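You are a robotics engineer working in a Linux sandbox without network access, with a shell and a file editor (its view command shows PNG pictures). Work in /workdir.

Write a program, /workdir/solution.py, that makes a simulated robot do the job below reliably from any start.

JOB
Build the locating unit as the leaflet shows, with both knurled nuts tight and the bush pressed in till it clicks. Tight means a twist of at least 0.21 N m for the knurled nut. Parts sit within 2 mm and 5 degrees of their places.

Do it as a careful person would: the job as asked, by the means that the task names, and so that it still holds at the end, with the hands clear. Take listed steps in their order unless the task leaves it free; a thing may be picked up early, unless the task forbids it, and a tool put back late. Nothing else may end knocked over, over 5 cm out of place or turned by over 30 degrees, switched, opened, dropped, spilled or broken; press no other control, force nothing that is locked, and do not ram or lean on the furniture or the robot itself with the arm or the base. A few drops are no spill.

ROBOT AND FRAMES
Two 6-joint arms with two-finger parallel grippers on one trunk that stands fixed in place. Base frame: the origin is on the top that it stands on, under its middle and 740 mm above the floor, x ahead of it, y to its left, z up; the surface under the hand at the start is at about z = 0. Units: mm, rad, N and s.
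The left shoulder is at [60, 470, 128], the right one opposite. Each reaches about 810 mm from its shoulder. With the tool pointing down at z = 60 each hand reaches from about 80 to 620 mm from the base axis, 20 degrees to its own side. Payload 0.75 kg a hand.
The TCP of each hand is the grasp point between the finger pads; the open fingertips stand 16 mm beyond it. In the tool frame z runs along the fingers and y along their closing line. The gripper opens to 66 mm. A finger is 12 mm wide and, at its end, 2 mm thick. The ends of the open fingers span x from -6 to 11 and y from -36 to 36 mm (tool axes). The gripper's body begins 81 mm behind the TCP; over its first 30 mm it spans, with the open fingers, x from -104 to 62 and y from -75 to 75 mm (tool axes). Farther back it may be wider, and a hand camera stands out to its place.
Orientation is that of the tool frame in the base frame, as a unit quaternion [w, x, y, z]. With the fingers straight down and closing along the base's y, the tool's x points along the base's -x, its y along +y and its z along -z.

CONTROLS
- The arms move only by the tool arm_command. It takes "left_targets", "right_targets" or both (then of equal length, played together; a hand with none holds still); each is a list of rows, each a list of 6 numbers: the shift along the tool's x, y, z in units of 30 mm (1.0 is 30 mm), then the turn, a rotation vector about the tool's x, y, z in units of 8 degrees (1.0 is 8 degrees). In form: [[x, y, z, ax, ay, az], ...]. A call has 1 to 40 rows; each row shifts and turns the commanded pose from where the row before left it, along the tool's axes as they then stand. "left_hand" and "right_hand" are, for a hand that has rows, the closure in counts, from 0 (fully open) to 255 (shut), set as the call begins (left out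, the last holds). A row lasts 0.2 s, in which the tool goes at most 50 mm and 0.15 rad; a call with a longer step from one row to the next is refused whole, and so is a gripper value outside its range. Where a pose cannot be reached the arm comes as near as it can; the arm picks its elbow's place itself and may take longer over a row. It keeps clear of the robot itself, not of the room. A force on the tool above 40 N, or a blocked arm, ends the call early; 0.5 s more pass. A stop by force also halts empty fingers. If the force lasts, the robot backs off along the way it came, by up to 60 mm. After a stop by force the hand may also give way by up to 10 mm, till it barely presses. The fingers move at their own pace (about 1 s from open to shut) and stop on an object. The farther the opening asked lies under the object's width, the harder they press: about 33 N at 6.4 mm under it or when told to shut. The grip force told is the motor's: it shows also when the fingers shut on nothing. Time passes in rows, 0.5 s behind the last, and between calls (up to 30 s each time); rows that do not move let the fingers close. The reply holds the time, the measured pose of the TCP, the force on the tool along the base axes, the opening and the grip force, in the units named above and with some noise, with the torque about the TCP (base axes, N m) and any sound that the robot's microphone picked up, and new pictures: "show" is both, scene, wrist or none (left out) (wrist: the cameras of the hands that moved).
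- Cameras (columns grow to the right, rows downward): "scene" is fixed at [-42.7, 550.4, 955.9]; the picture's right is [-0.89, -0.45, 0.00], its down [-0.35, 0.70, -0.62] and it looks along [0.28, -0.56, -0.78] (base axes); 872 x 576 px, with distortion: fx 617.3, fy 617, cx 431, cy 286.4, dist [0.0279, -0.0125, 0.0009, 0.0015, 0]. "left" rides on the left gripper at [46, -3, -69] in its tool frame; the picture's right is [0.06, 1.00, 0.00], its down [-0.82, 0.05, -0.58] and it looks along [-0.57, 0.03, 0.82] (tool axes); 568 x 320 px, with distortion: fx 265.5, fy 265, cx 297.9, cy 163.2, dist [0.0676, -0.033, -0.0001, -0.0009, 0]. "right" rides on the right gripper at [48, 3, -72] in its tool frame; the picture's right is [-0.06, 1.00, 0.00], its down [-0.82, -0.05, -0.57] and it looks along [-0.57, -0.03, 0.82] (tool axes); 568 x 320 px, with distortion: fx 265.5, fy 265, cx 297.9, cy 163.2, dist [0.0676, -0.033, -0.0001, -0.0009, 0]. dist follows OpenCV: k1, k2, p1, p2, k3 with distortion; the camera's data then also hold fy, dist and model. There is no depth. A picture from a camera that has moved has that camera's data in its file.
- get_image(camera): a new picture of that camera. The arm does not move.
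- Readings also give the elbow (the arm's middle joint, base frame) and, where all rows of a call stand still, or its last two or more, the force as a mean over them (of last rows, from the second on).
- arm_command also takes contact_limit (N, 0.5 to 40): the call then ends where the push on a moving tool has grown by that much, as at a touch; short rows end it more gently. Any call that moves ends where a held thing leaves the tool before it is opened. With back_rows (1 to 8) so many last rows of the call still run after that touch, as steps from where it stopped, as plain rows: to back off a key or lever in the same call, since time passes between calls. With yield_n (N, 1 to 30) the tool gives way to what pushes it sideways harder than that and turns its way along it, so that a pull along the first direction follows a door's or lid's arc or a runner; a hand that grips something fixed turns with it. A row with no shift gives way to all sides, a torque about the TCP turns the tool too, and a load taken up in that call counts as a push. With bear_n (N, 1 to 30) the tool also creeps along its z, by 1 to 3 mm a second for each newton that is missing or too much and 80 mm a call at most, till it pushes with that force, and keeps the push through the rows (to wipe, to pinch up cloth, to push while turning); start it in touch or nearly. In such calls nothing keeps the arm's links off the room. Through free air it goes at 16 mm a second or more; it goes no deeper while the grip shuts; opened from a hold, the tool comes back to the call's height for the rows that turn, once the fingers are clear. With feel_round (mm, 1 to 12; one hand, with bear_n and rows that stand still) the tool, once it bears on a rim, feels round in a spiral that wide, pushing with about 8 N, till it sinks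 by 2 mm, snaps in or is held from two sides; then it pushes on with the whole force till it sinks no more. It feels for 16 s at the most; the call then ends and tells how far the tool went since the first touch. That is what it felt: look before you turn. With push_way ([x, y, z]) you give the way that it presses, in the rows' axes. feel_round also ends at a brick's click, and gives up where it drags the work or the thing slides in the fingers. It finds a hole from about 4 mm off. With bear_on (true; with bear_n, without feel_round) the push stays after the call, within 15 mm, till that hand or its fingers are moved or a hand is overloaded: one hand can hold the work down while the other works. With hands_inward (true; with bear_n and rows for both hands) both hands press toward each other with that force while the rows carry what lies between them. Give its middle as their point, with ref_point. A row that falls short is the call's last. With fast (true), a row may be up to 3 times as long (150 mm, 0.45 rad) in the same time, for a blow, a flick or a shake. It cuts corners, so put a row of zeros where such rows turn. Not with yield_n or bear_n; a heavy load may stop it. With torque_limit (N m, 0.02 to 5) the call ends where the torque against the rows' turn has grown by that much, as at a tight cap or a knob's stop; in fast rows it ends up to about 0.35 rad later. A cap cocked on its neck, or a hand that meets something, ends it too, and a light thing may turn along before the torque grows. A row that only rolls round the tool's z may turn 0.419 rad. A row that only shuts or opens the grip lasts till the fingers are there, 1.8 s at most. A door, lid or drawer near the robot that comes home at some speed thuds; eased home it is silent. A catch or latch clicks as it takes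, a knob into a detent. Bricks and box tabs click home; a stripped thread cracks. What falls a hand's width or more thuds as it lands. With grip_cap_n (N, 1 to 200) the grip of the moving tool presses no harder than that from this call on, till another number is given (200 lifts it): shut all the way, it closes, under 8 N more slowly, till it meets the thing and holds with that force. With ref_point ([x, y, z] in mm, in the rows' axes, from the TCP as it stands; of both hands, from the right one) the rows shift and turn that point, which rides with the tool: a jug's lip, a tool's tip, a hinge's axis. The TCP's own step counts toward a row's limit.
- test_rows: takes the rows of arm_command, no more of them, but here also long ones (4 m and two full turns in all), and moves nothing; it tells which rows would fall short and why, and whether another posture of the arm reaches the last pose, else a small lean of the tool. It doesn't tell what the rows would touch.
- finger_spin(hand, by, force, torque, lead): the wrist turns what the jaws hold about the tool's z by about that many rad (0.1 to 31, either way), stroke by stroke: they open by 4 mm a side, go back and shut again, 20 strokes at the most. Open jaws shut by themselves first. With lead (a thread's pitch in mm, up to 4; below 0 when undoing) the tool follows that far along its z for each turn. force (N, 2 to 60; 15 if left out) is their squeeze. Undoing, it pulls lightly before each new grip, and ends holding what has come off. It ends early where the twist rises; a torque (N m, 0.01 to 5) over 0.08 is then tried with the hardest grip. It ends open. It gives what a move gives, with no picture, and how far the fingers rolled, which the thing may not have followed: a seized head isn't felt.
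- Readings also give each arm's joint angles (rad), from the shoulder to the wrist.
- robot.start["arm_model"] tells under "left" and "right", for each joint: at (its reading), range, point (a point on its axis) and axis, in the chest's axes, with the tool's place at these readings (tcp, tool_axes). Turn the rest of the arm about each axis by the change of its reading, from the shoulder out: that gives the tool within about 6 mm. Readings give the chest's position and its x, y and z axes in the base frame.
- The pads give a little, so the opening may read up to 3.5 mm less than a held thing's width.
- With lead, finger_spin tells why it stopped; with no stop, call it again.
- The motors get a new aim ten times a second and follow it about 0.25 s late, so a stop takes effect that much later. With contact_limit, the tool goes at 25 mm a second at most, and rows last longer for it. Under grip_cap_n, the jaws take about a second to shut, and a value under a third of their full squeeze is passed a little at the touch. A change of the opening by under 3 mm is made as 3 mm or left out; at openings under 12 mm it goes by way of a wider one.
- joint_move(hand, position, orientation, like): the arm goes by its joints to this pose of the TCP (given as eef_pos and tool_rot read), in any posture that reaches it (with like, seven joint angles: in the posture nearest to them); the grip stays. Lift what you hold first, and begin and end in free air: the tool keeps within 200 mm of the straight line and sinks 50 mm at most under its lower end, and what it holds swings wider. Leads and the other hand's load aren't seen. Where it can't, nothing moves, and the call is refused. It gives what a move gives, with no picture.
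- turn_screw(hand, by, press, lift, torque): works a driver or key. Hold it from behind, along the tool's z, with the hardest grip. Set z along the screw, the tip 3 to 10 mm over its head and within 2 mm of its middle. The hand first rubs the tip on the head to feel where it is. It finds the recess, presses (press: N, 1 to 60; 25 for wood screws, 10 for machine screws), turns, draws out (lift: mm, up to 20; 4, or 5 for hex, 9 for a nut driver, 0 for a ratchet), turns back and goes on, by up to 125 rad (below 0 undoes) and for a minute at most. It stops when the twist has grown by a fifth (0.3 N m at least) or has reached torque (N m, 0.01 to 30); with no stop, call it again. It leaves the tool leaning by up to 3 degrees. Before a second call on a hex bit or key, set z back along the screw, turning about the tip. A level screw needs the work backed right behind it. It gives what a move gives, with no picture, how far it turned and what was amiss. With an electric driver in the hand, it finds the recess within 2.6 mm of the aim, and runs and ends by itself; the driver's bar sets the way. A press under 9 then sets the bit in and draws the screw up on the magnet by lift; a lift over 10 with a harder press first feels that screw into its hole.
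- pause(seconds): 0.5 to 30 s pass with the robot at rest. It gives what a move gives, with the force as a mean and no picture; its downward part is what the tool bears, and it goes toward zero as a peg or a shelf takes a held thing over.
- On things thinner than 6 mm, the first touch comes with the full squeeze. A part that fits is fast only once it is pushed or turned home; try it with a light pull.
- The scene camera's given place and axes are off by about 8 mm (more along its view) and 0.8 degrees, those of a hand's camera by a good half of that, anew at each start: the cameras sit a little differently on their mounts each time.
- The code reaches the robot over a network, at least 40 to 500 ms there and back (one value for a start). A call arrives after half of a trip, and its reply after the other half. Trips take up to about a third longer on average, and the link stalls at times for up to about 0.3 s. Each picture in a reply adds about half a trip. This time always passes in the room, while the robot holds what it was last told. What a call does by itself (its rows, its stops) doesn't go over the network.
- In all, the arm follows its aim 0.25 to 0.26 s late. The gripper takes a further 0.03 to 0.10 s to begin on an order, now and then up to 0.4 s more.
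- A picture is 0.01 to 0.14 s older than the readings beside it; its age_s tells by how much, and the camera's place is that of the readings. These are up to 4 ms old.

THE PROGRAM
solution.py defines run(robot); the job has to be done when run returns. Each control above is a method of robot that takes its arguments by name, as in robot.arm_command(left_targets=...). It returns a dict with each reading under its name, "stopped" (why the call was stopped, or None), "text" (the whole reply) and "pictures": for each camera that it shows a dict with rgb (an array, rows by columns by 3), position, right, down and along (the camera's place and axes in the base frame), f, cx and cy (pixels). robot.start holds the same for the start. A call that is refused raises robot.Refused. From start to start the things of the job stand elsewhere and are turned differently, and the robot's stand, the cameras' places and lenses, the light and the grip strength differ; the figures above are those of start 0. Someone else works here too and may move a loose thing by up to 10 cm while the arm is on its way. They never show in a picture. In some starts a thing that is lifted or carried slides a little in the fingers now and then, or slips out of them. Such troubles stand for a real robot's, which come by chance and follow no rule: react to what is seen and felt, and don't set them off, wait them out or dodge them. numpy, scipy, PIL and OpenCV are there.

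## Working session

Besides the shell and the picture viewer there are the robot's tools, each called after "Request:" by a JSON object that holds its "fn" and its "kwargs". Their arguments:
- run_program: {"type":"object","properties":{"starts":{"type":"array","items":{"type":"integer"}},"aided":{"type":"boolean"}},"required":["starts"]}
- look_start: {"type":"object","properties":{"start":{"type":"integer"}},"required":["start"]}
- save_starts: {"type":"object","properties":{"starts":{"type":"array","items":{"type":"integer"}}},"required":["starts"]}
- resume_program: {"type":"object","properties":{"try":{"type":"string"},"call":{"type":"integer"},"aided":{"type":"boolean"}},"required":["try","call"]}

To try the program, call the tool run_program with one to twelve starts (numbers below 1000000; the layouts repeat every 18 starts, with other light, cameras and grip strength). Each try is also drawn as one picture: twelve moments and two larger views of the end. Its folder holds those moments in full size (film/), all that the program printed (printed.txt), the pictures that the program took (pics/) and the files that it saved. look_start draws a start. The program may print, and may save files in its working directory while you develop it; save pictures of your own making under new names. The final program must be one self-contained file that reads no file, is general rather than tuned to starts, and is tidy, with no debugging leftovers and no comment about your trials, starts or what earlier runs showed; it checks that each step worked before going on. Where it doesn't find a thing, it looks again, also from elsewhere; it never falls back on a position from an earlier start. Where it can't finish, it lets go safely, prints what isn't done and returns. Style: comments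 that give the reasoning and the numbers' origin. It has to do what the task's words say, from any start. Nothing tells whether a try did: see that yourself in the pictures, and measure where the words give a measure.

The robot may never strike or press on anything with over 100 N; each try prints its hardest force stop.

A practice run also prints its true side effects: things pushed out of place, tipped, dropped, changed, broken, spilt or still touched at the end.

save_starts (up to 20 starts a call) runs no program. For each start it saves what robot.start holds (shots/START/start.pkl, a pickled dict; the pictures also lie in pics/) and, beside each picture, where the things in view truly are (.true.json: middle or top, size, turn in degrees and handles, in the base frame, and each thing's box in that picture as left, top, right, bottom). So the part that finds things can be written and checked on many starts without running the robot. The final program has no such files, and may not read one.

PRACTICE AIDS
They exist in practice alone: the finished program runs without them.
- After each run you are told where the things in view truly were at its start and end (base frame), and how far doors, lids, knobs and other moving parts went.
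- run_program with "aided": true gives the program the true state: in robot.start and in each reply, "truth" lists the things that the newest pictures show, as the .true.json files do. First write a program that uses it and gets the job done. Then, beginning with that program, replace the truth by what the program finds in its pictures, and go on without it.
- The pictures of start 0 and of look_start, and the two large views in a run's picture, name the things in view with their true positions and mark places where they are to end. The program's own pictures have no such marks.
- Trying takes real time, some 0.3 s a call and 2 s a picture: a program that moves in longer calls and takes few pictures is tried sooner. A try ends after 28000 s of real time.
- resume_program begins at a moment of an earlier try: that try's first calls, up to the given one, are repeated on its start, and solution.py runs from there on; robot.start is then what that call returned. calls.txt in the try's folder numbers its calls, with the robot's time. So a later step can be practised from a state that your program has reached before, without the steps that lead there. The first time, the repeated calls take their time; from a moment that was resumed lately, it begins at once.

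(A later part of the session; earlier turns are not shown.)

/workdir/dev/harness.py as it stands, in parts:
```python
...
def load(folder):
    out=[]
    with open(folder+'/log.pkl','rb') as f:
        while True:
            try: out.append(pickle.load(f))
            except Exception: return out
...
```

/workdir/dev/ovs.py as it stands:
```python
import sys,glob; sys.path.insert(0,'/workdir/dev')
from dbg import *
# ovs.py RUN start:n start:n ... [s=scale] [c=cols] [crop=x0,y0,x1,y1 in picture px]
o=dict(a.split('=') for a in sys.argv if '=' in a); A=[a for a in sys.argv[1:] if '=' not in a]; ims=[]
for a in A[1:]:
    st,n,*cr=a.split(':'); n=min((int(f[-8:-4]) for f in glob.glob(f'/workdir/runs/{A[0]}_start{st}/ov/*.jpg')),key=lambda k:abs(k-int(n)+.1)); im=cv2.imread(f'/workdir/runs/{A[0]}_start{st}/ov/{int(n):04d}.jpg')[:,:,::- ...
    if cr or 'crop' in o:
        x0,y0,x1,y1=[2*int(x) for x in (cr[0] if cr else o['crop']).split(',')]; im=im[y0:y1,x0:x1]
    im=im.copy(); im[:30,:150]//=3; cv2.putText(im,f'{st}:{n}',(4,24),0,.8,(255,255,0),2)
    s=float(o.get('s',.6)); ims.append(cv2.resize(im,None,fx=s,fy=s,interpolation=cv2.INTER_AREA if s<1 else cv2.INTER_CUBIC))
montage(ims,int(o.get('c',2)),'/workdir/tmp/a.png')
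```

```bash
cd /workdir; grep -n -i "bush" runs/025_start87/verbose.txt | head -40; echo ======; grep -n -i "bush\|stopped" runs/025_start88/verbose.txt | head -60
```

```text
5:[36 182s]     found bush [ 286. -251.   22.] up 1.0 aslant False q 1.00 r 1.00 c 1.00 seen 0.66 d 182
18:[65 332s]   base@332,50,-0 | wall@332,50,-0 | leaflet -28,3,0 | board -6,0,-0 | nut -6,0,0 | bush -6,0,0 | washer -5,-0,0 | dowel -6,0,-0 | dowel -6,0,0 | washer -5,0,0 | nut -6,0,0 | riser -8,-1,-1 | green shim -10,1,0 | retainer -9,-1,0 | pin -7,-1,0 | red shim -9,0,0 | ring -6,2,-0 | blue shim -10,1,-0 MISSING []
226:[373 1110s] == checkpoint bush
227:[373 1110s]   bush: right arm, lean -15, cost 2.5, shift 0.0 
229:[382 1133s] bush: the right arm was stopped: stopped in row 9 (right hand): the held thing left the tool; the commanded pose is now the measured one
230:[386 1140s]     found bush [ 295. -249.   22.] up -1.0 aslant False q 0.81 r 0.80 c 1.00 seen 1.00 d 194
231:[387 1147s]   bush: right arm, lean 60, cost 15.8, shift 0.0 by way of the top
232:[394 1170s] bush: the fingers have not closed on it
233:[397 1179s]     found bush [ 291. -253.   22.] up 1.0 aslant False q 0.73 r 0.71 c 0.87 seen 1.00 d 210
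234:[398 1186s]     missed bush [ 291. -253.   22.] q 0.39 seen 1.00 credit 0
235:[399 1188s]     found bush [ 295. -250.   22.] up -1.0 aslant False q 0.79 r 0.75 c 1.00 seen 1.00 d 208
236:[400 1193s]   bush: right arm, lean 60, cost 14.3, shift 0.0 by way of the top
237:[407 1214s] bush: the fingers have not closed on it
238:[410 1223s]     found bush [ 292. -254.   22.] up 1.0 aslant False q 0.72 r 0.71 c 0.89 seen 1.00 d 208
239:[411 1230s]     missed bush [ 292. -254.   22.] q 0.37 seen 1.00 credit 0
240:[412 1232s]     found bush [ 296. -252.   22.] up -1.0 aslant False q 0.72 r 0.67 c 1.00 seen 1.00 d 206
241:[413 1238s]   bush: right arm, lean 60, cost 15.4, shift 0.0 by way of the top
242:[420 1260s] bush: the fingers have not closed on it
243:[423 1268s]     found bush [ 296. -251.   22.] up -1.0 aslant False q 0.66 r 0.67 c 0.98 seen 1.00 d 218
244:[424 1275s]   bush: right arm, lean 60, cost 15.8, shift 0.0 by way of the top
245:[431 1296s] bush: the fingers have not closed on it
246:[435 1310s]     found bush [ 295. -252.   22.] up -1.0 aslant False q 0.77 r 0.79 c 0.85 seen 1.00 d 203
247:[436 1317s]   bush: right arm, lean 60, cost 16.8, shift 0.0 by way of the top
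248:[443 1340s] bush: the fingers have not closed on it
249:[446 1348s]     found bush [ 297. -252.   22.] up -1.0 aslant False q 0.69 r 0.73 c 0.97 seen 1.00 d 220
250:[447 1356s]   bush: right arm, lean 60, cost 17.2, shift 0.0 by way of the top
251:[454 1378s] bush: the fingers have not closed on it
252:[459 1400s]     found bush [ 296. -253.   22.] up -1.0 aslant False q 0.86 r 0.91 c 0.87 seen 0.44 d 178
253:[460 1407s]   bush: right arm, lean 60, cost 18.4, shift 0.0 by way of the top
254:[467 1429s] bush: the fingers have not closed on it
255:[471 1444s]     found bush [ 296. -253.   22.] up -1.0 aslant False q 0.77 r 0.78 c 0.75 seen 1.00 d 202
256:[472 1451s]   bush: right arm, lean 60, cost 18.8, shift 0.0 by way of the top
257:[479 1474s] bush: the fingers have not closed on it
258:[482 1482s]     found bush [ 297. -252.   22.] up -1.0 aslant False q 0.68 r 0.70 c 0.98 seen 0.77 d 221
259:[483 1490s]   bush: right arm, lean 60, cost 19.9, shift 0.0 by way of the top
260:[490 1513s] bush: the fingers have not closed on it
261:[493 1521s]     found bush [ 296. -253.   22.] up -1.0 aslant False q 0.73 r 0.72 c 0.98 seen 1.00 d 219
262:[494 1528s]   bush: right arm, lean 60, cost 20.3, shift 0.0 by way of the top
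263:[501 1551s] bush: the fingers have not closed on it
264:[506 1573s]     found bush [ 296. -254.   22.] up -1.0 aslant False q 0.89 r 0.95 c 0.83 seen 0.47 d 179
======
6:[34 183s]     found bush [ 224. -215.   22.] up 1.0 aslant False q 1.00 r 1.00 c 1.00 seen 0.58 d 181
18:[69 384s]   base@293,97,-0 | wall@293,97,-0 | leaflet -16,1,0 | board 2,-3,-0 | nut 2,-2,0 | nut 3,-3,-0 | bush 1,-2,0 | dowel 3,-2,0 | dowel 2,-3,0 | washer 1,-2,0 | washer 2,-3,0 | retainer 3,-3,-0 | pin 2,-3,0 | green shim 4,-3,-0 | blue shim 3,-3,0 | riser 3,-4,-0 | red shim 3,-4,0 | ring 1,-2,0 MISSING []
216:[379 1273s] == checkpoint bush
217:[379 1273s]   bush: right arm, lean -20, cost 3.4, shift 0.0 
218:[391 1312s] FORCED DROP bush row 24 of 36 at [278.4, 54.9, 156.7] [([64.0, 13.0, 9.0], -128.0, 180, [0.0, 17.0])]
219:[391 1312s] bush: the right arm was stopped: forced drop
220:[400 1362s]     found bush [66. 12. -0.] up -1.0 aslant False q 0.81 r 0.84 c 0.94 seen 1.00 d 246
221:[401 1371s]   bush: left arm, lean 60, cost 19.1, shift 0.0 by way of the top
222:[409 1429s] bush: the fingers have not closed on it
223:[412 1436s]     found bush [65. 10. -0.] up -1.0 aslant False q 0.83 r 0.84 c 0.98 seen 1.00 d 252
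224:[413 1442s]   bush: left arm, lean 60, cost 19.3, shift 0.0 by way of the top
225:[416 1481s] bush: the left arm was stopped: out of reach
226:[419 1486s]   bush: left arm, lean 60, cost 20.6, shift 0.0 by way of the top
227:[422 1516s] bush: the left arm was stopped: out of reach
228:[425 1522s]   bush: left arm, lean 60, cost 20.3, shift 0.0 by way of the top
229:[432 1559s] bush: the fingers have not closed on it
230:[435 1566s]     found bush [65. 11. -0.] up -1.0 aslant False q 0.77 r 0.76 c 0.97 seen 1.00 d 249
231:[436 1572s]   bush: left arm, lean 60, cost 19.3, shift 0.0 by way of the top
232:[439 1613s] bush: the left arm was stopped: out of reach
233:[442 1618s]   bush: left arm, lean 60, cost 20.7, shift 0.0 by way of the top
234:[445 1656s] bush: the left arm was stopped: out of reach
235:[448 1662s]   bush: left arm, lean 60, cost 21.9, shift 0.0 by way of the top
236:[455 1710s] bush: the fingers have not closed on it
237:[458 1717s]     found bush [64. 12. -0.] up -1.0 aslant False q 0.83 r 0.81 c 0.96 seen 1.00 d 249
238:[459 1723s]   bush: left arm, lean 60, cost 22.3, shift 0.0 by way of the top
239:[462 1762s] bush: the left arm was stopped: out of reach
240:[465 1767s]   bush: left arm, lean 60, cost 23.6, shift 0.0 by way of the top
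241:[468 1796s] bush: the left arm was stopped: out of reach
242:[471 1802s]   bush: left arm, lean 60, cost 23.3, shift 0.0 by way of the top
243:[478 1840s] bush: the fingers have not closed on it
244:[481 1847s]     found bush [65. 12. -0.] up -1.0 aslant False q 0.83 r 0.84 c 0.98 seen 1.00 d 246
245:[482 1852s]   bush: left arm, lean 60, cost 22.3, shift 0.0 by way of the top
246:[485 1893s] bush: the left arm was stopped: out of reach
247:[488 1898s]   bush: left arm, lean 60, cost 23.7, shift 0.0 by way of the top
248:[491 1937s] bush: the left arm was stopped: out of reach
249:[494 1942s]   bush: left arm, lean 60, cost 24.9, shift 0.0 by way of the top
250:[501 1988s] bush: the fingers have not closed on it
251:[504 1995s]     found bush [65. 12. -0.] up -1.0 aslant False q 0.84 r 0.83 c 0.98 seen 1.00 d 247
252:[505 2000s]   bush: left arm, lean 60, cost 25.3, shift 0.0 by way of the top
253:[508 2039s] bush: the left arm was stopped: out of reach
254:[511 2044s]   bush: left arm, lean 60, cost 26.6, shift 0.0 by way of the top
255:[514 2076s] bush: the left arm was stopped: out of reach
256:[514 2076s] STOPPED the bush could not be fitted
```

```bash
cd /workdir; export OMP_NUM_THREADS=1 OPENBLAS_NUM_THREADS=1; export PYTHONPATH=$PYTHONPATH:/workdir/dev; cat dev/harness.py; cat dev/lg.py; python dev/lg.py 025_start88 402 423 left
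```

```text
"""dev harness: logs every call, draws overlays, keeps checkpoints for resume_program"""
import os, re, sys, time, pickle, traceback, builtins
os.environ['OMP_NUM_THREADS']='1'
import numpy as np, cv2
import S, dbg, cfg
cv2.setNumThreads(1)
try:
    import threadpoolctl; threadpoolctl.threadpool_limits(1)
except Exception: pass
G=dict(n=0,job=None,view=None,truth={},t=0,out='.')
def pack(r):
    r=dict(r)
    if 'pictures' in r: r['pictures']={k:dict(p,rgb=cv2.imencode('.png',p['rgb'])[1]) for k,p in r['pictures'].items()}
    return r
def unpack(r):
    r=dict(r)
    if 'pictures' in r: r['pictures']={k:dict(p,rgb=cv2.imdecode(p['rgb'],1)) for k,p in r['pictures'].items()}
    return r
def load(folder):
    out=[]
    with open(folder+'/log.pkl','rb') as f:
        while True:
            try: out.append(pickle.load(f))
            except Exception: return out
def flush_view():
    if G['view'] is None or G['job'] is None: return
    n,v=G['view']; G['view']=None; W=G['job'].world; cam=v.camera.pose; items=[]
    for t in W.things:
        if t.kind and len(t.shape.fixed_edges): items.append((t.shape,S.inverse(cam)@t.pose,(0,255,0) if t.parent is not None and t.parent.kind is None else (255,0,255),W.solids(cam,[t])))
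    im=dbg.overlay(S,v,items,2); cv2.putText(im,str(n),(6,24),0,.8,(255,255,0),2)
    os.makedirs(G['out']+'/ov',exist_ok=True); cv2.imwrite(f"{G['out']}/ov/{n:04d}.jpg",im[:,:,::-1],[1,88])
class Proxy:
    def __init__(s,robot):
        s._r=robot; s.start=robot.start; s.Refused=robot.Refused; s._f=open('log.pkl','ab'); s._log('start',{},robot.start)
    def _log(s,name,kw,r):
        pickle.dump((G['n'],name,kw,pack(r) if isinstance(r,dict) else r),s._f); s._f.flush()
        if isinstance(r,dict):
            G['t']=r.get('time_s',G['t']); G['last']=r
            if r.get('truth'): G['truth']=r['truth']
    def __getattr__(s,name):
        def call(**kw):
            flush_view(); G['n']+=1
            try: r=getattr(s._r,name)(**kw)
            except s.Refused as e: s._log(name,kw,str(e)); print('REFUSED',name,e); raise
            s._log(name,kw,r)
            odd=[l for l in r['text'].split('\n') if not re.match(r'(time_s|left|right|chest|truth|stops so far)',l)]
            if (odd or r.get('stopped')) and name!='test_rows': print('   !!',name,r.get('stopped'),' / '.join(odd)[:400])
            return r
        return call
    def __reduce__(s): return (type(None),())
class Replay(Proxy):
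    def __init__(s,log,n=0):
        s._l={e[0]:e for e in log}; s.start=unpack(log[0][3]); s.Refused=type('Refused',(Exception,),{}); G['n']=n
    def __getattr__(s,name):
        def call(**kw):
            flush_view(); G['n']+=1
            if G['n'] not in s._l or s._l[G['n']][1]!=name: raise SystemExit(f"replay ends at {G['n']}")
            r=s._l[G['n']][3]
            if isinstance(r,str): raise s.Refused(r)
            if kw.get('show')=='wrist' and not r['pictures']: raise SystemExit(f"replay diverges at {G['n']}")
            G['t']=r.get('time_s',G['t']); G['last']=r
            if r.get('truth'): G['truth']=r['truth']
            return unpack(r)
        return call
def checkpoint(tag):
    job=G['job']; os.makedirs(G['out']+'/ck',exist_ok=True)
    for a in job.arms: a.reply={k:v for k,v in a.reply.items() if k!='pictures'}
    pickle.dump(job,open(f"{G['out']}/ck/{G['n']}.pkl",'wb')); print('== checkpoint',tag)
def fresh(t):
    sh=t.shape
    if sh.by_hue: return S.ON_WOOD[S.TOPPLED[t.kind][0]]
    if isinstance(sh,S.Toppled): return min(S.TOPPLED[t.kind],key=lambda x:abs(x.own[2,2]-sh.own[2,2]))
    if t.kind=='dowel' and t.parent is None and abs(t.pose[2,3]-5)<2: return S.KEPT['dowel','board'][0]
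    return S.SHAPES[t.kind]
def restore(path,robot):
    job=pickle.load(open(path,'rb'))
    for a in job.arms: a.robot=robot
    for t in job.world.things:
        if t.kind: t.shape=fresh(t)
    G['job']=job; return job
def truth_of(kind):
    T=G['truth']; T=T.get('things',[]) if isinstance(T,dict) else T
    return [(t['centre'],t['yaw'],t['tilt'],t['foot_top_z']) for t in T if t['name']==dbg.NAMES.get(kind,kind)]
def report(job,start):
    T=dbg.truths(start%18); out=[]
    for t in job.world.things:
        if t.kind and t.kind!='rails':
            tt=T.get(dbg.NAMES.get(t.kind,t.kind))
            e=min((t.pose[:3,3]-(*x['centre'][:2],x['foot_top_z'][0]) for x in tt),key=np.linalg.norm) if tt else None
            out.append(f"{t.kind}{'@' if e is None else ' '}{','.join('%.0f'%x for x in (t.pose[:3,3] if e is None else e))}")
    print(' ',' | '.join(out),'MISSING',job.missing(S.WANTED))
    for a in job.arms: print(' ',a.hand,np.degrees(a.joints.offsets).round(1),a.camera.local[:3,3].round(1))
def install():
    if G.get('installed'): return
    G['installed']=True
    real=builtins.print
    vf=open(G['out']+'/verbose.txt','a')
    def stamped(*a,**k):
        s=' '.join(map(str,a)); real(f"[{G['n']} {G['t']:.0f}s]",s,file=vf,flush=True)
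        if G.get('loud') or not s.startswith((' ','==')): real(f"[{G['n']}]",s[:200 if 'Traceback' not in s else 3000],flush=True)
    S.print=stamped; globals()['print']=stamped
    view=S.Arm._view
    def _view(s,r): v=view(s,r); G['view']=(G['n'],v); return v
    S.Arm._view=_view
    init=S.Job.__init__
    def _init(s,r): init(s,r); G['job']=s
    S.Job.__init__=_init
    cfg.install(sys.modules[__name__])
def run(robot):
    install(); G['start']=int(os.getcwd().split('start')[-1].split('_')[0]); t0=time.process_time()
    try: cfg.main(sys.modules[__name__],Proxy(robot))
    except Exception: print(traceback.format_exc())
    flush_view(); print('cpu %.0f s'%(time.process_time()-t0))
import sys,glob; sys.path.insert(0,'/workdir/dev')
import harness as H, numpy as np,re
# lg.py RUN from to hand [kind]
L=H.load(glob.glob(f'/workdir/runs/{sys.argv[1]}*')[0]); a,b,h=int(sys.argv[2]),int(sys.argv[3]),sys.argv[4]
for n,name,kw,r in L:
    if a<=n<=b:
        k={x:(len(y) if 'targets' in x else y) for x,y in kw.items() if x not in('show','like','position','orientation','hand')}
        if isinstance(r,str): print(n,name,k,r); continue
        if h+'_eef_pos' not in r: print(n,name,r['text'][:200]); continue
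        odd=[l for l in r['text'].split('\n') if not re.match(r'(time_s|left|right|chest|truth)',l)]
        T=r.get('truth') or []; T=T.get('things',[]) if isinstance(T,dict) else T
        t=[(t['centre'],t['yaw'],t['tilt']) for t in T if len(sys.argv)>5 and sys.argv[5] in t['name']]
        print(n,'%.0f'%r['time_s'],name[:8],list(k.values()),r[h+'_eef_pos'],'F',r[h+'_contact_force'],'T',r[h+'_wrist_torque'],'w',r[h+'_width'],r[h+'_finger_force'],'q6',r[h+'_joint angles'][6],' / '.join(odd)[:230],t or '')
402 1408 arm_comm [30] [266.2, 585.3, 334.9] F [1.3, 1.2, -0.5] T [0.0, -0.05, -0.01] w 65.9 0.0 q6 0.016  
403 1416 arm_comm [38, 107] [75.4, 22.3, 103.5] F [0.7, 2.8, 3.0] T [0.23, 0.16, -0.29] w 37.8 0.1 q6 -2.122  
404 1420 arm_comm [14] [96.2, 27.2, 44.8] F [0.8, -0.7, 3.9] T [0.18, 0.21, -0.27] w 37.8 0.0 q6 -2.251  
405 1424 arm_comm [15] [73.6, 22.8, 22.4] F [1.5, -1.2, 4.5] T [0.2, 0.22, -0.29] w 37.8 0.0 q6 -2.285  
406 1426 arm_comm [4] [72.4, 22.5, 15.2] F [0.4, 1.7, 3.3] T [0.2, 0.16, -0.3] w 37.8 0.0 q6 -2.295  
407 1427 arm_comm [1, 255] [71.7, 22.0, 14.7] F [0.5, -0.3, 4.1] T [0.03, -0.15, 0.04] w 25.9 33.3 q6 -2.302  
408 1428 arm_comm [1] [71.7, 22.0, 14.7] F [0.1, 0.0, 4.6] T [0.02, -0.21, 0.07] w 25.9 32.6 q6 -2.302  
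409 1429 arm_comm [1, 107] [71.6, 22.0, 14.6] F [-0.6, 1.0, 3.0] T [0.08, 0.25, -0.1] w 38.0 0.0 q6 -2.302  
410 1431 arm_comm [1, 71] [71.6, 22.1, 14.4] F [0.0, 2.4, 2.3] T [0.07, 0.25, -0.08] w 48.1 0.0 q6 -2.302  
411 1433 arm_comm [9] [72.2, 21.6, 46.9] F [-0.8, -0.8, -7.2] T [-0.21, -0.21, 0.31] w 48.1 0.1 q6 -2.241  
412 1436 arm_comm [11, 2] [147.9, 66.5, 147.9] F [4.7, -12.1, 1.4] T [0.34, 0.24, -0.08] w 65.0 0.1 q6 -1.381  
413 1442 arm_comm [6, 2] [142.0, 37.6, 110.6] F [-5.4, 12.2, -2.6] T [-0.27, -0.26, 0.14] w 65.0 0.0 q6 -1.684  
414 1475 arm_comm [10, 107] [117.2, 63.3, 70.1] F [1.3, -1.6, 3.8] T [0.03, 0.26, -0.29] w 38.0 0.0 q6 -2.271  
415 1479 arm_comm [13] [82.5, 34.4, 46.6] F [0.9, -0.4, 4.6] T [0.01, 0.2, -0.29] w 38.0 0.1 q6 -2.307  
416 1481 arm_comm [15] [64.1, 20.8, 56.5] F [0.4, -2.3, 1.2] T [-0.01, 0.25, -0.27] w 38.0 0.0 q6 -2.269  
417 1483 arm_comm [1, 71] [64.1, 21.6, 55.8] F [2.0, -4.9, -0.1] T [-0.06, 0.23, -0.27] w 48.1 0.1 q6 -2.269  
418 1485 arm_comm [9] [65.9, 23.3, 84.6] F [-0.7, -0.3, -8.3] T [-0.08, -0.23, 0.34] w 48.1 0.1 q6 -2.154  
419 1486 joint_mo [] [65.6, 23.8, 83.1] F [1.4, -0.6, 4.2] T [0.0, 0.18, -0.04] w 48.1 0.1 q6 -2.152  
420 1510 arm_comm [5, 107] [112.0, 63.8, 67.2] F [0.3, -2.7, 1.9] T [0.02, -0.28, 0.34] w 38.0 0.0 q6 -2.272  
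421 1514 arm_comm [13] [77.3, 35.2, 45.4] F [0.7, -2.4, 5.2] T [0.05, 0.23, -0.28] w 38.0 0.1 q6 -2.307  
422 1516 arm_comm [15] [62.8, 20.7, 55.0] F [3.6, -7.3, -1.6] T [0.02, 0.2, -0.31] w 38.0 0.1 q6 -2.258  
423 1518 arm_comm [1, 71] [63.5, 21.1, 55.0] F [-1.1, -0.4, -1.3] T [0.01, -0.1, 0.23] w 48.1 0.0 q6 -2.258  
```

```bash
cd /workdir; export OMP_NUM_THREADS=1 OPENBLAS_NUM_THREADS=1; export PYTHONPATH=$PYTHONPATH:/workdir/dev; python - <<'E'
import harness as H, numpy as np
L=H.load('/workdir/runs/025_start88')
for n,name,kw,r in L:
    if n in (404,405,406,414,415,416,421,422):
        print(n,name,np.degrees(r['left_joint angles']).round(1)); 
        if n in(416,422): print(r['text'][:1500])
E
python dev/lg.py 025_start87 380 396 right bush; cat src/a_geometry.py | sed -n 60,113p
```

```text
404 arm_command [  64.3   37.7    0.    88.7   53.    85.2 -129. ]
405 arm_command [  67.1   39.8    0.    90.    54.7   81.7 -130.9]
406 arm_command [  67.3   40.7    0.    90.1   55.    81.1 -131.5]
414 arm_command [  57.6   19.4    0.   116.6   68.8   65.6 -130.1]
415 arm_command [  64.5   23.9    0.   115.3   75.    60.1 -132.2]
416 arm_command [  68.    23.     0.   114.    75.8   58.3 -130. ]
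time_s: 1481.4
left_eef_pos: [64.1, 20.8, 56.5]
left_tool_rot: [0.154, 0.833, 0.263, -0.462]
left_contact_force: [0.4, -2.3, 1.2]
left_wrist_torque: [-0.01, 0.25, -0.27]
left_width: 38.0
left_finger_force: 0.0
left_joint angles: [1.187, 0.401, 0.0, 1.99, 1.323, 1.018, -2.269]
left_elbow: [124.8, 310.0, 381.0]
left hand out of reach, approached as far as the arm can: row 6 (row 6: the arm would meet the robot's body; short by 9.0 mm and 0.017 rad)
right_eef_pos: [266.0, -575.6, 331.6]
right_tool_rot: [0.002, 0.245, 0.969, 0.009]
right_contact_force: [1.7, 1.3, -0.3]
right_wrist_torque: [-0.03, -0.02, 0.02]
right_width: 65.2
right_finger_force: 0.1
right_joint angles: [-0.49, -0.363, 0.0, 1.588, 0.021, 1.918, 0.01]
right_elbow: [15.0, -446.0, 430.1]
left joints allow a turn about the tool's z of: [0.698, -5.236]
chest position: [0.1, 0.2, 128.0]
chest axes: [[1.0, 0.0, 0.0], [0.0, 1.0, 0.0], [0.0, 0.0, 1.0]]
421 arm_command [  65.3   23.5    0.   115.8   74.9   59.4 -132.2]
422 arm_command [  68.3   22.9    0.   114.    75.5   57.7 -129.4]
time_s: 1516.0
left_eef_pos: [62.8, 20.7, 55.0]
left_tool_rot: [0.152, 0.835, 0.265, -0.458]
left_contact_force: [3.6, -7.3, -1.6]
left_wrist_torque: [0.02, 0.2, -0.31]
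left_width: 38.0
left_finger_force: 0.1
left_joint angles: [1.192, 0.4, 0.0, 1.99, 1.318, 1.007, -2.258]
left_elbow: [123.1, 309.9, 381.0]
left hand out of reach, approached as far as the arm can: row 6 (row 6: the arm would meet the robot's body; short by 13.0 mm and 0.035 rad)
right_eef_pos: [265.7, -575.5, 331.9]
right_tool_rot: [0.002, 0.245, 0.969, 0.009]
right_contact_force: [0.3, 0.8, 0.8]
right_wrist_torque: [0.04, -0.03, 0.06]
right_width: 65.2
right_finger_force: 0.1
right_joint angles: [-0.49, -0.365, 0.0, 1.588, 0.021, 1.918, 0.01]
right_elbow: [15.0, -446.0, 430.1]
left joints allow a turn about the tool's z of: [0.698, -5.236]
chest position: [0.1, 0.2, 128.0]
chest axes: [[1.0, 0.0, 0.0], [0.0, 1.0, 0.0], [0.0, 0.0, 1.0]]
380 1128 arm_comm [10] [292.6, -239.9, 75.2] F [0.1, 0.4, -9.0] T [0.26, -0.32, -0.02] w 27.0 29.0 q6 -0.033  [([293.0, -246.0, 58.0], 81.0, 0)]
381 1130 arm_comm [5] [292.1, -240.0, 94.8] F [1.7, 0.8, -8.0] T [0.28, -0.3, -0.05] w 27.0 29.0 q6 -0.037  [([293.0, -247.0, 78.0], 81.0, 0)]
382 1133 arm_comm [33] [284.0, -187.6, 146.3] F [1.7, 1.1, 0.8] T [0.07, 0.0, -0.03] w 0.0 23.0 q6 0.951 stopped in row 9 (right hand): the held thing left the tool; the commanded pose is now the measured one [([301.0, -249.0, 31.0], 1.0, 180)]
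383 1134 arm_comm [1, 217] [284.0, -187.6, 146.2] F [0.8, 2.3, 0.0] T [0.0, 0.09, 0.01] w 9.9 0.0 q6 0.951  [([301.0, -249.0, 31.0], 1.0, 180)]
384 1137 arm_comm [9] [283.9, -187.8, 177.6] F [0.5, 0.2, -8.0] T [0.31, -0.2, 0.03] w 9.9 0.1 q6 0.955  [([301.0, -249.0, 31.0], 1.0, 180)]
385 1138 joint_mo [] [283.7, -188.1, 177.3] F [-1.6, -1.4, 4.2] T [0.02, 0.04, 0.01] w 9.9 0.1 q6 0.955  [([301.0, -249.0, 31.0], 1.0, 180)]
386 1140 arm_comm [10, 2] [277.0, -221.6, 157.9] F [7.2, 10.3, 2.9] T [-0.29, 0.25, 0.0] w 65.4 0.2 q6 0.037  [([301.0, -249.0, 31.0], 1.0, 180)]
387 1147 arm_comm [15, 2] [322.4, -286.9, 146.1] F [9.3, 5.7, 0.1] T [-0.17, 0.18, 0.05] w 65.4 0.1 q6 -1.494  [([301.0, -249.0, 31.0], 1.0, 180)]
388 1159 arm_comm [34, 107] [288.9, -243.2, 124.3] F [-2.4, -10.8, -0.5] T [0.38, 0.18, 0.19] w 38.4 0.0 q6 2.416  [([301.0, -249.0, 31.0], 1.0, 180)]
389 1162 arm_comm [14] [275.0, -229.6, 63.6] F [0.3, -0.5, 4.8] T [-0.35, -0.09, -0.16] w 38.4 0.1 q6 2.55  [([301.0, -249.0, 31.0], 1.0, 180)]
390 1166 arm_comm [15] [288.8, -246.1, 41.9] F [0.1, 2.8, 5.3] T [-0.28, 0.02, -0.25] w 38.4 0.1 q6 2.599  [([301.0, -249.0, 31.0], 1.0, 180)]
391 1167 arm_comm [4] [287.5, -246.6, 34.2] F [-1.0, -5.0, 4.2] T [-0.25, -0.15, -0.08] w 38.4 0.0 q6 2.611  [([301.0, -249.0, 31.0], 1.0, 180)]
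392 1169 arm_comm [1, 255] [287.5, -246.2, 34.0] F [0.5, -0.5, 4.6] T [-0.04, 0.06, -0.12] w 26.0 29.1 q6 2.611  [([301.0, -250.0, 31.0], -4.0, 180)]
393 1169 arm_comm [1] [287.5, -246.2, 34.0] F [-1.4, -0.7, 5.2] T [-0.02, 0.04, -0.08] w 26.0 29.2 q6 2.611  [([301.0, -250.0, 31.0], -4.0, 180)]
394 1170 arm_comm [1, 107] [287.4, -246.4, 33.7] F [-0.3, -5.9, 3.8] T [-0.12, -0.06, 0.04] w 38.1 0.0 q6 2.611  [([301.0, -250.0, 31.0], -4.0, 180)]
395 1171 arm_comm [1, 70] [287.4, -246.4, 33.3] F [-1.8, -5.3, 3.9] T [-0.03, -0.02, 0.07] w 48.0 0.1 q6 2.613  [([301.0, -250.0, 31.0], -4.0, 180)]
396 1174 arm_comm [9] [287.3, -245.4, 67.0] F [0.0, 0.5, -8.8] T [0.35, 0.0, 0.31] w 48.0 0.1 q6 2.543  [([301.0, -250.0, 31.0], -4.0, 180)]
    return np.r_[step[:3, 3], cv2.Rodrigues(step[:3, :3].copy())[0].ravel()]


def adjoint(matrix):
    """Carries a small twist from a pose's own axes to those of its parent."""
    result = np.zeros((6, 6))
    result[:3, :3] = result[3:, 3:] = matrix[:3, :3]
    result[:3, 3:] = np.cross(matrix[:3, 3], matrix[:3, :3].T).T
    return result


def heading(vector):
    return np.arctan2(vector[1], vector[0])


def unit(vectors):
    return vectors / (np.linalg.norm(vectors, axis=-1, keepdims=True) + 1e-12)


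# ---------------------------------------------------------------------------------------------- the arms' build

DOWN = np.diag([-1.0, 1.0, -1.0])
SHOULDER = {'left': np.array([60.0, 470.0, 128.0]), 'right': np.array([60.0, -470.0, 128.0])}
# From robot.start['arm_model']: the elbow lies 300 mm along and 60 mm off the upper arm, the wrist 300 mm
# farther on, and the TCP 199.7 mm beyond the wrist.
UPPER_ARM, ELBOW_OFFSET, FOREARM, HAND = np.hypot(300, 60), np.arctan2(60, 300), 300.0, 199.7


def links(hand, q):
    """Each joint's axis and a point on it (waist, shoulder, elbow, forearm, pitch, roll), and the tool's pose."""
    waist = rot_z(q[0])
    elbow = SHOULDER[hand] + (waist @ rot_y(q[1] + ELBOW_OFFSET))[:, 2] * UPPER_ARM
    forearm = waist @ rot_y(q[1] + q[2]) @ rot_z(q[3])
    wrist = elbow + forearm[:, 2] * FOREARM
    tool = forearm @ rot_y(q[4]) @ rot_z(q[5])
    axes = np.array([waist[:, 2], waist[:, 1], waist[:, 1], forearm[:, 2], forearm[:, 1], tool[:, 2]])
    points = np.array([SHOULDER[hand], SHOULDER[hand], elbow, wrist, wrist, wrist])
    return axes, points, pose(wrist + tool[:, 2] * HAND, tool)


def forward(hand, q):
    return links(hand, q)[2]


def joints_for(hand, tool):
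    """Joint angles for a tool pose or an array of them, elbow up. Beyond the reach the arm is stretched out toward it."""
    x, y, z = np.moveaxis(tool[..., :3, 3] - tool[..., :3, 2] * HAND - SHOULDER[hand], -1, 0)
    bend = np.arccos(np.clip((x * x + y * y + z * z - UPPER_ARM ** 2 - FOREARM ** 2) / (2 * UPPER_ARM * FOREARM), -1, 1))
    upper = np.arctan2(np.hypot(x, y), z) - np.arctan2(FOREARM * np.sin(bend), UPPER_ARM + FOREARM * np.cos(bend))
    rest = (rot_z(np.arctan2(y, x)) @ rot_y(upper + bend)).swapaxes(-1, -2) @ tool[..., :3, :3]
    return np.stack([np.arctan2(y, x), upper - ELBOW_OFFSET, bend + ELBOW_OFFSET, np.arctan2(rest[..., 1, 2], rest[..., 0, 2]),
                     np.arccos(np.clip(rest[..., 2, 2], -1, 1)), np.arctan2(rest[..., 2, 1], -rest[..., 2, 0])], -1)
```

```bash
cd /workdir; export OMP_NUM_THREADS=1 OPENBLAS_NUM_THREADS=1; export PYTHONPATH=$PYTHONPATH:/workdir/dev; ls runs/025_start87/ov | sed -n '/03[89]/p' | tr '\n' ' '; python dev/ovs.py 025 87:388 87:389 88:403 88:404; echo done
```

```text
0038.jpg 0039.jpg 0381.jpg 0386.jpg 0387.jpg 0388.jpg 0389.jpg 0397.jpg 0398.jpg 0399.jpg done
```

View /workdir/tmp/a.png

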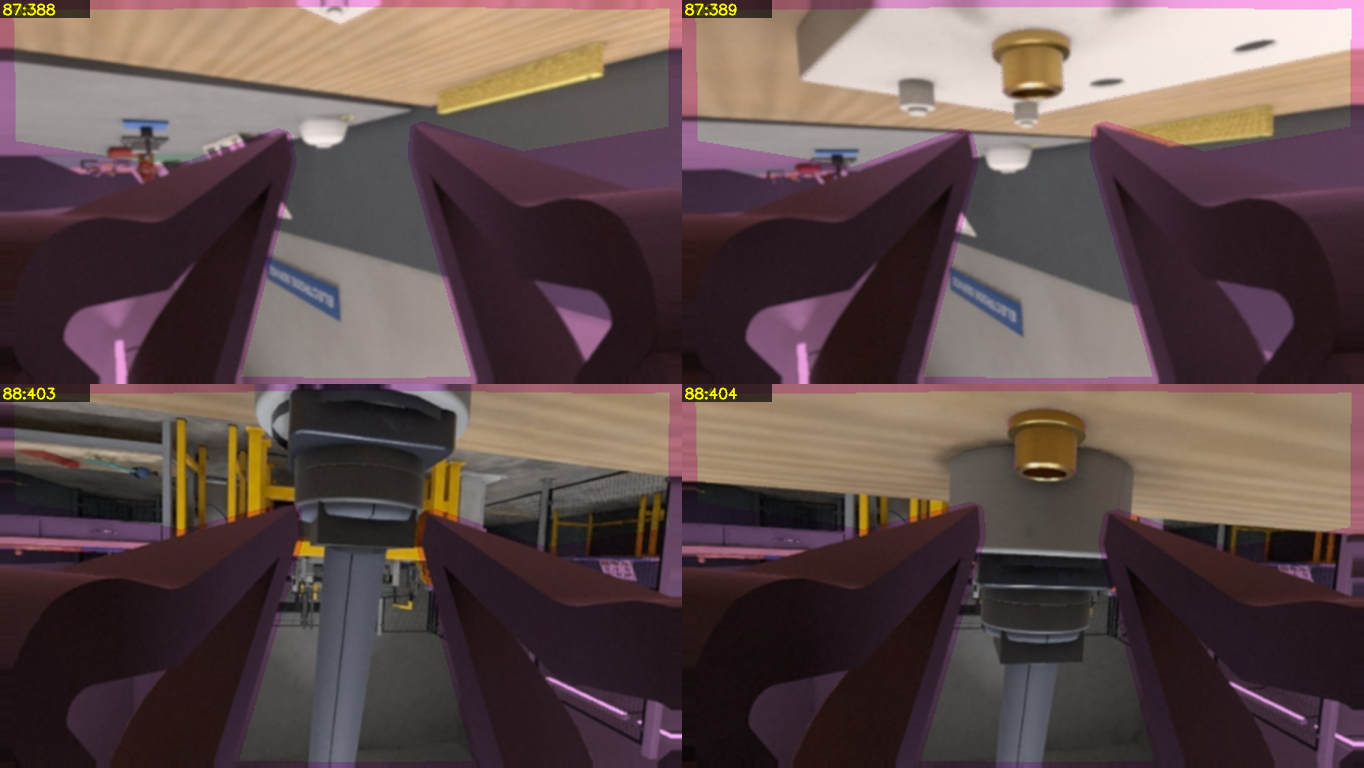

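```bash
cd /workdir; export OMP_NUM_THREADS=1 OPENBLAS_NUM_THREADS=1; export PYTHONPATH=$PYTHONPATH:/workdir/dev; grep -h "FORCED DROP" runs/*/verbose.txt | sed 's/.*FORCED DROP //' | sort | cut -c1-200 | head -120; echo; grep -H "left the tool\|slipped out" runs/0{16,17,18,19,20,21,22,23,24,25}_*/printed.txt | sed 's/: the .* arm was stopped.*//' | sed 's/runs\///; s/\/printed.txt//' | tr '\n' ';'
```

```text
blue shim row 12 of 19 at [356.8, 73.5, 137.5] [([415.0, 149.0, 14.0], -91.0, 26, [0.0, 27.0])]
blue shim row 23 of 27 at [339.4, -47.4, 140.1] [([442.0, -55.0, 3.0], 75.0, 180, [0.0, 5.0])]
blue shim row 6 of 19 at [398.6, 274.7, 118.1] [([399.0, 321.0, 3.0], -80.0, 0, [0.0, 5.0])]
bush row 24 of 36 at [278.4, 54.9, 156.7] [([64.0, 13.0, 9.0], -128.0, 180, [0.0, 17.0])]
dowel row 11 of 27 at [304.9, 92.9, 222.7] [([180.0, -20.0, 6.0], 149.0, 90, [-2.0, 14.0]), ([330.0, -209.0, 38.0], 110.0, 0, [5.0, 70.0])]
dowel row 11 of 29 at [405.4, -223.2, 175.4] [([340.0, -24.0, 37.0], 132.0, 0, [4.0, 69.0]), ([412.0, -252.0, 55.0], 32.0, 0, [22.0, 87.0])]
dowel row 15 of 28 at [385.4, -140.6, 174.1] [([340.0, -24.0, 37.0], 136.0, 0, [4.0, 69.0]), ([391.0, -162.0, 6.0], -124.0, 90, [-1.0, 14.0])]
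dowel row 2 of 29 at [448.5, -101.5, 115.8] [([340.0, -24.0, 37.0], 139.0, 0, [4.0, 69.0]), ([451.0, -80.0, 6.0], -87.0, 90, [-2.0, 14.0])]
dowel row 22 of 29 at [344.6, -81.7, 172.0] [([340.0, -24.0, 37.0], 139.0, 0, [4.0, 69.0]), ([433.0, -91.0, 6.0], -99.0, 90, [-2.0, 15.0])]
dowel row 22 of 32 at [331.4, 17.2, 189.7] [([326.0, -12.0, 57.0], -15.0, 0, [24.0, 89.0]), ([330.0, -209.0, 38.0], 110.0, 0, [5.0, 70.0])]
dowel row 25 of 30 at [235.4, 26.6, 134.7] [([240.0, 76.0, 37.0], -24.0, 0, [4.0, 69.0]), ([434.0, -47.0, 6.0], -7.0, 90, [-2.0, 14.0])]
dowel row 29 of 35 at [338.8, -19.9, 134.4] [([340.0, -24.0, 37.0], 123.0, 0, [4.0, 69.0]), ([425.0, -303.0, 38.0], 90.0, 0, [5.0, 70.0])]
nut row 10 of 36 at [258.3, 102.0, 125.0] [([262.0, 149.0, 10.0], 56.0, 180, [0.0, 20.0]), ([190.0, 148.0, 90.0], -15.0, 0, [80.0, 100.0])]
nut row 11 of 22 at [306.3, 4.5, 64.8] [([255.0, -13.0, 10.0], -163.0, 180, [0.0, 20.0]), ([190.0, 148.0, 90.0], -15.0, 0, [80.0, 100.0])]
nut row 19 of 25 at [341.8, -106.5, 140.5] [([429.0, -160.0, 10.0], 180.0, 180, [0.0, 20.0]), ([340.0, -2.0, 90.0], -40.0, 0, [80.0, 100.0])]
nut row 2 of 31 at [209.1, -144.5, 85.1] [([134.0, -132.0, 32.0], 121.0, 0, [22.0, 42.0]), ([190.0, -162.0, 32.0], 139.0, 0, [22.0, 42.0])]
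pin row 3 of 26 at [288.2, -216.8, 160.2] [([130.0, -374.0, 11.0], -147.0, 90, [-2.0, 25.0])]
red shim row 10 of 22 at [335.2, 283.3, 165.3] [([324.0, 332.0, 2.0], -76.0, 0, [0.0, 3.0])]
washer row 11 of 33 at [264.9, -91.4, 140.5] [([299.0, -261.0, 36.0], 121.0, 0, [34.0, 38.0]), ([257.0, -135.0, 24.0], 56.0, 0, [22.0, 26.0])]
washer row 20 of 34 at [290.5, 23.0, 134.5] [([290.0, 148.0, 78.0], -16.0, 0, [76.0, 80.0]), ([292.0, 19.0, 26.0], -40.0, 0, [24.0, 28.0])]
washer row 3 of 20 at [390.2, -373.7, 136.8] [([390.0, -412.0, 24.0], 83.0, 0, [22.0, 26.0]), ([317.0, -464.0, 36.0], 82.0, 0, [34.0, 38.0])]

016_start1:[109] riser;016_start10:[213] nut;016_start11:[251] red shim;016_start17:[342] ring;016_start6:[341] nut;018_start20:[104] riser;018_start23:[132] red shim;018_start23:[290] nut;018_start30:[158] retainer;018_start30:[240] nut;019_start36:retainer;019_start38:retainer;019_start38:retainer;019_start38:nut;019_start47:pin: it has slipped out;021_start50:[119] blue shim;021_start53:[110] blue shim;021_start54:[127] red shim;021_start55:[234] retainer;021_start56:[93] riser;021_start57:[161] retainer;022_start61:[351] bush;022_start61:[363] bush;022_start68:[349] bush;023_start70:red shim;023_start71:red shim;023_start71:red shim;023_start74:ring;023_start77:nut;023_start77:bush;023_start80:retainer;025_start85:[107] riser;025_start87:[382] bush;
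```

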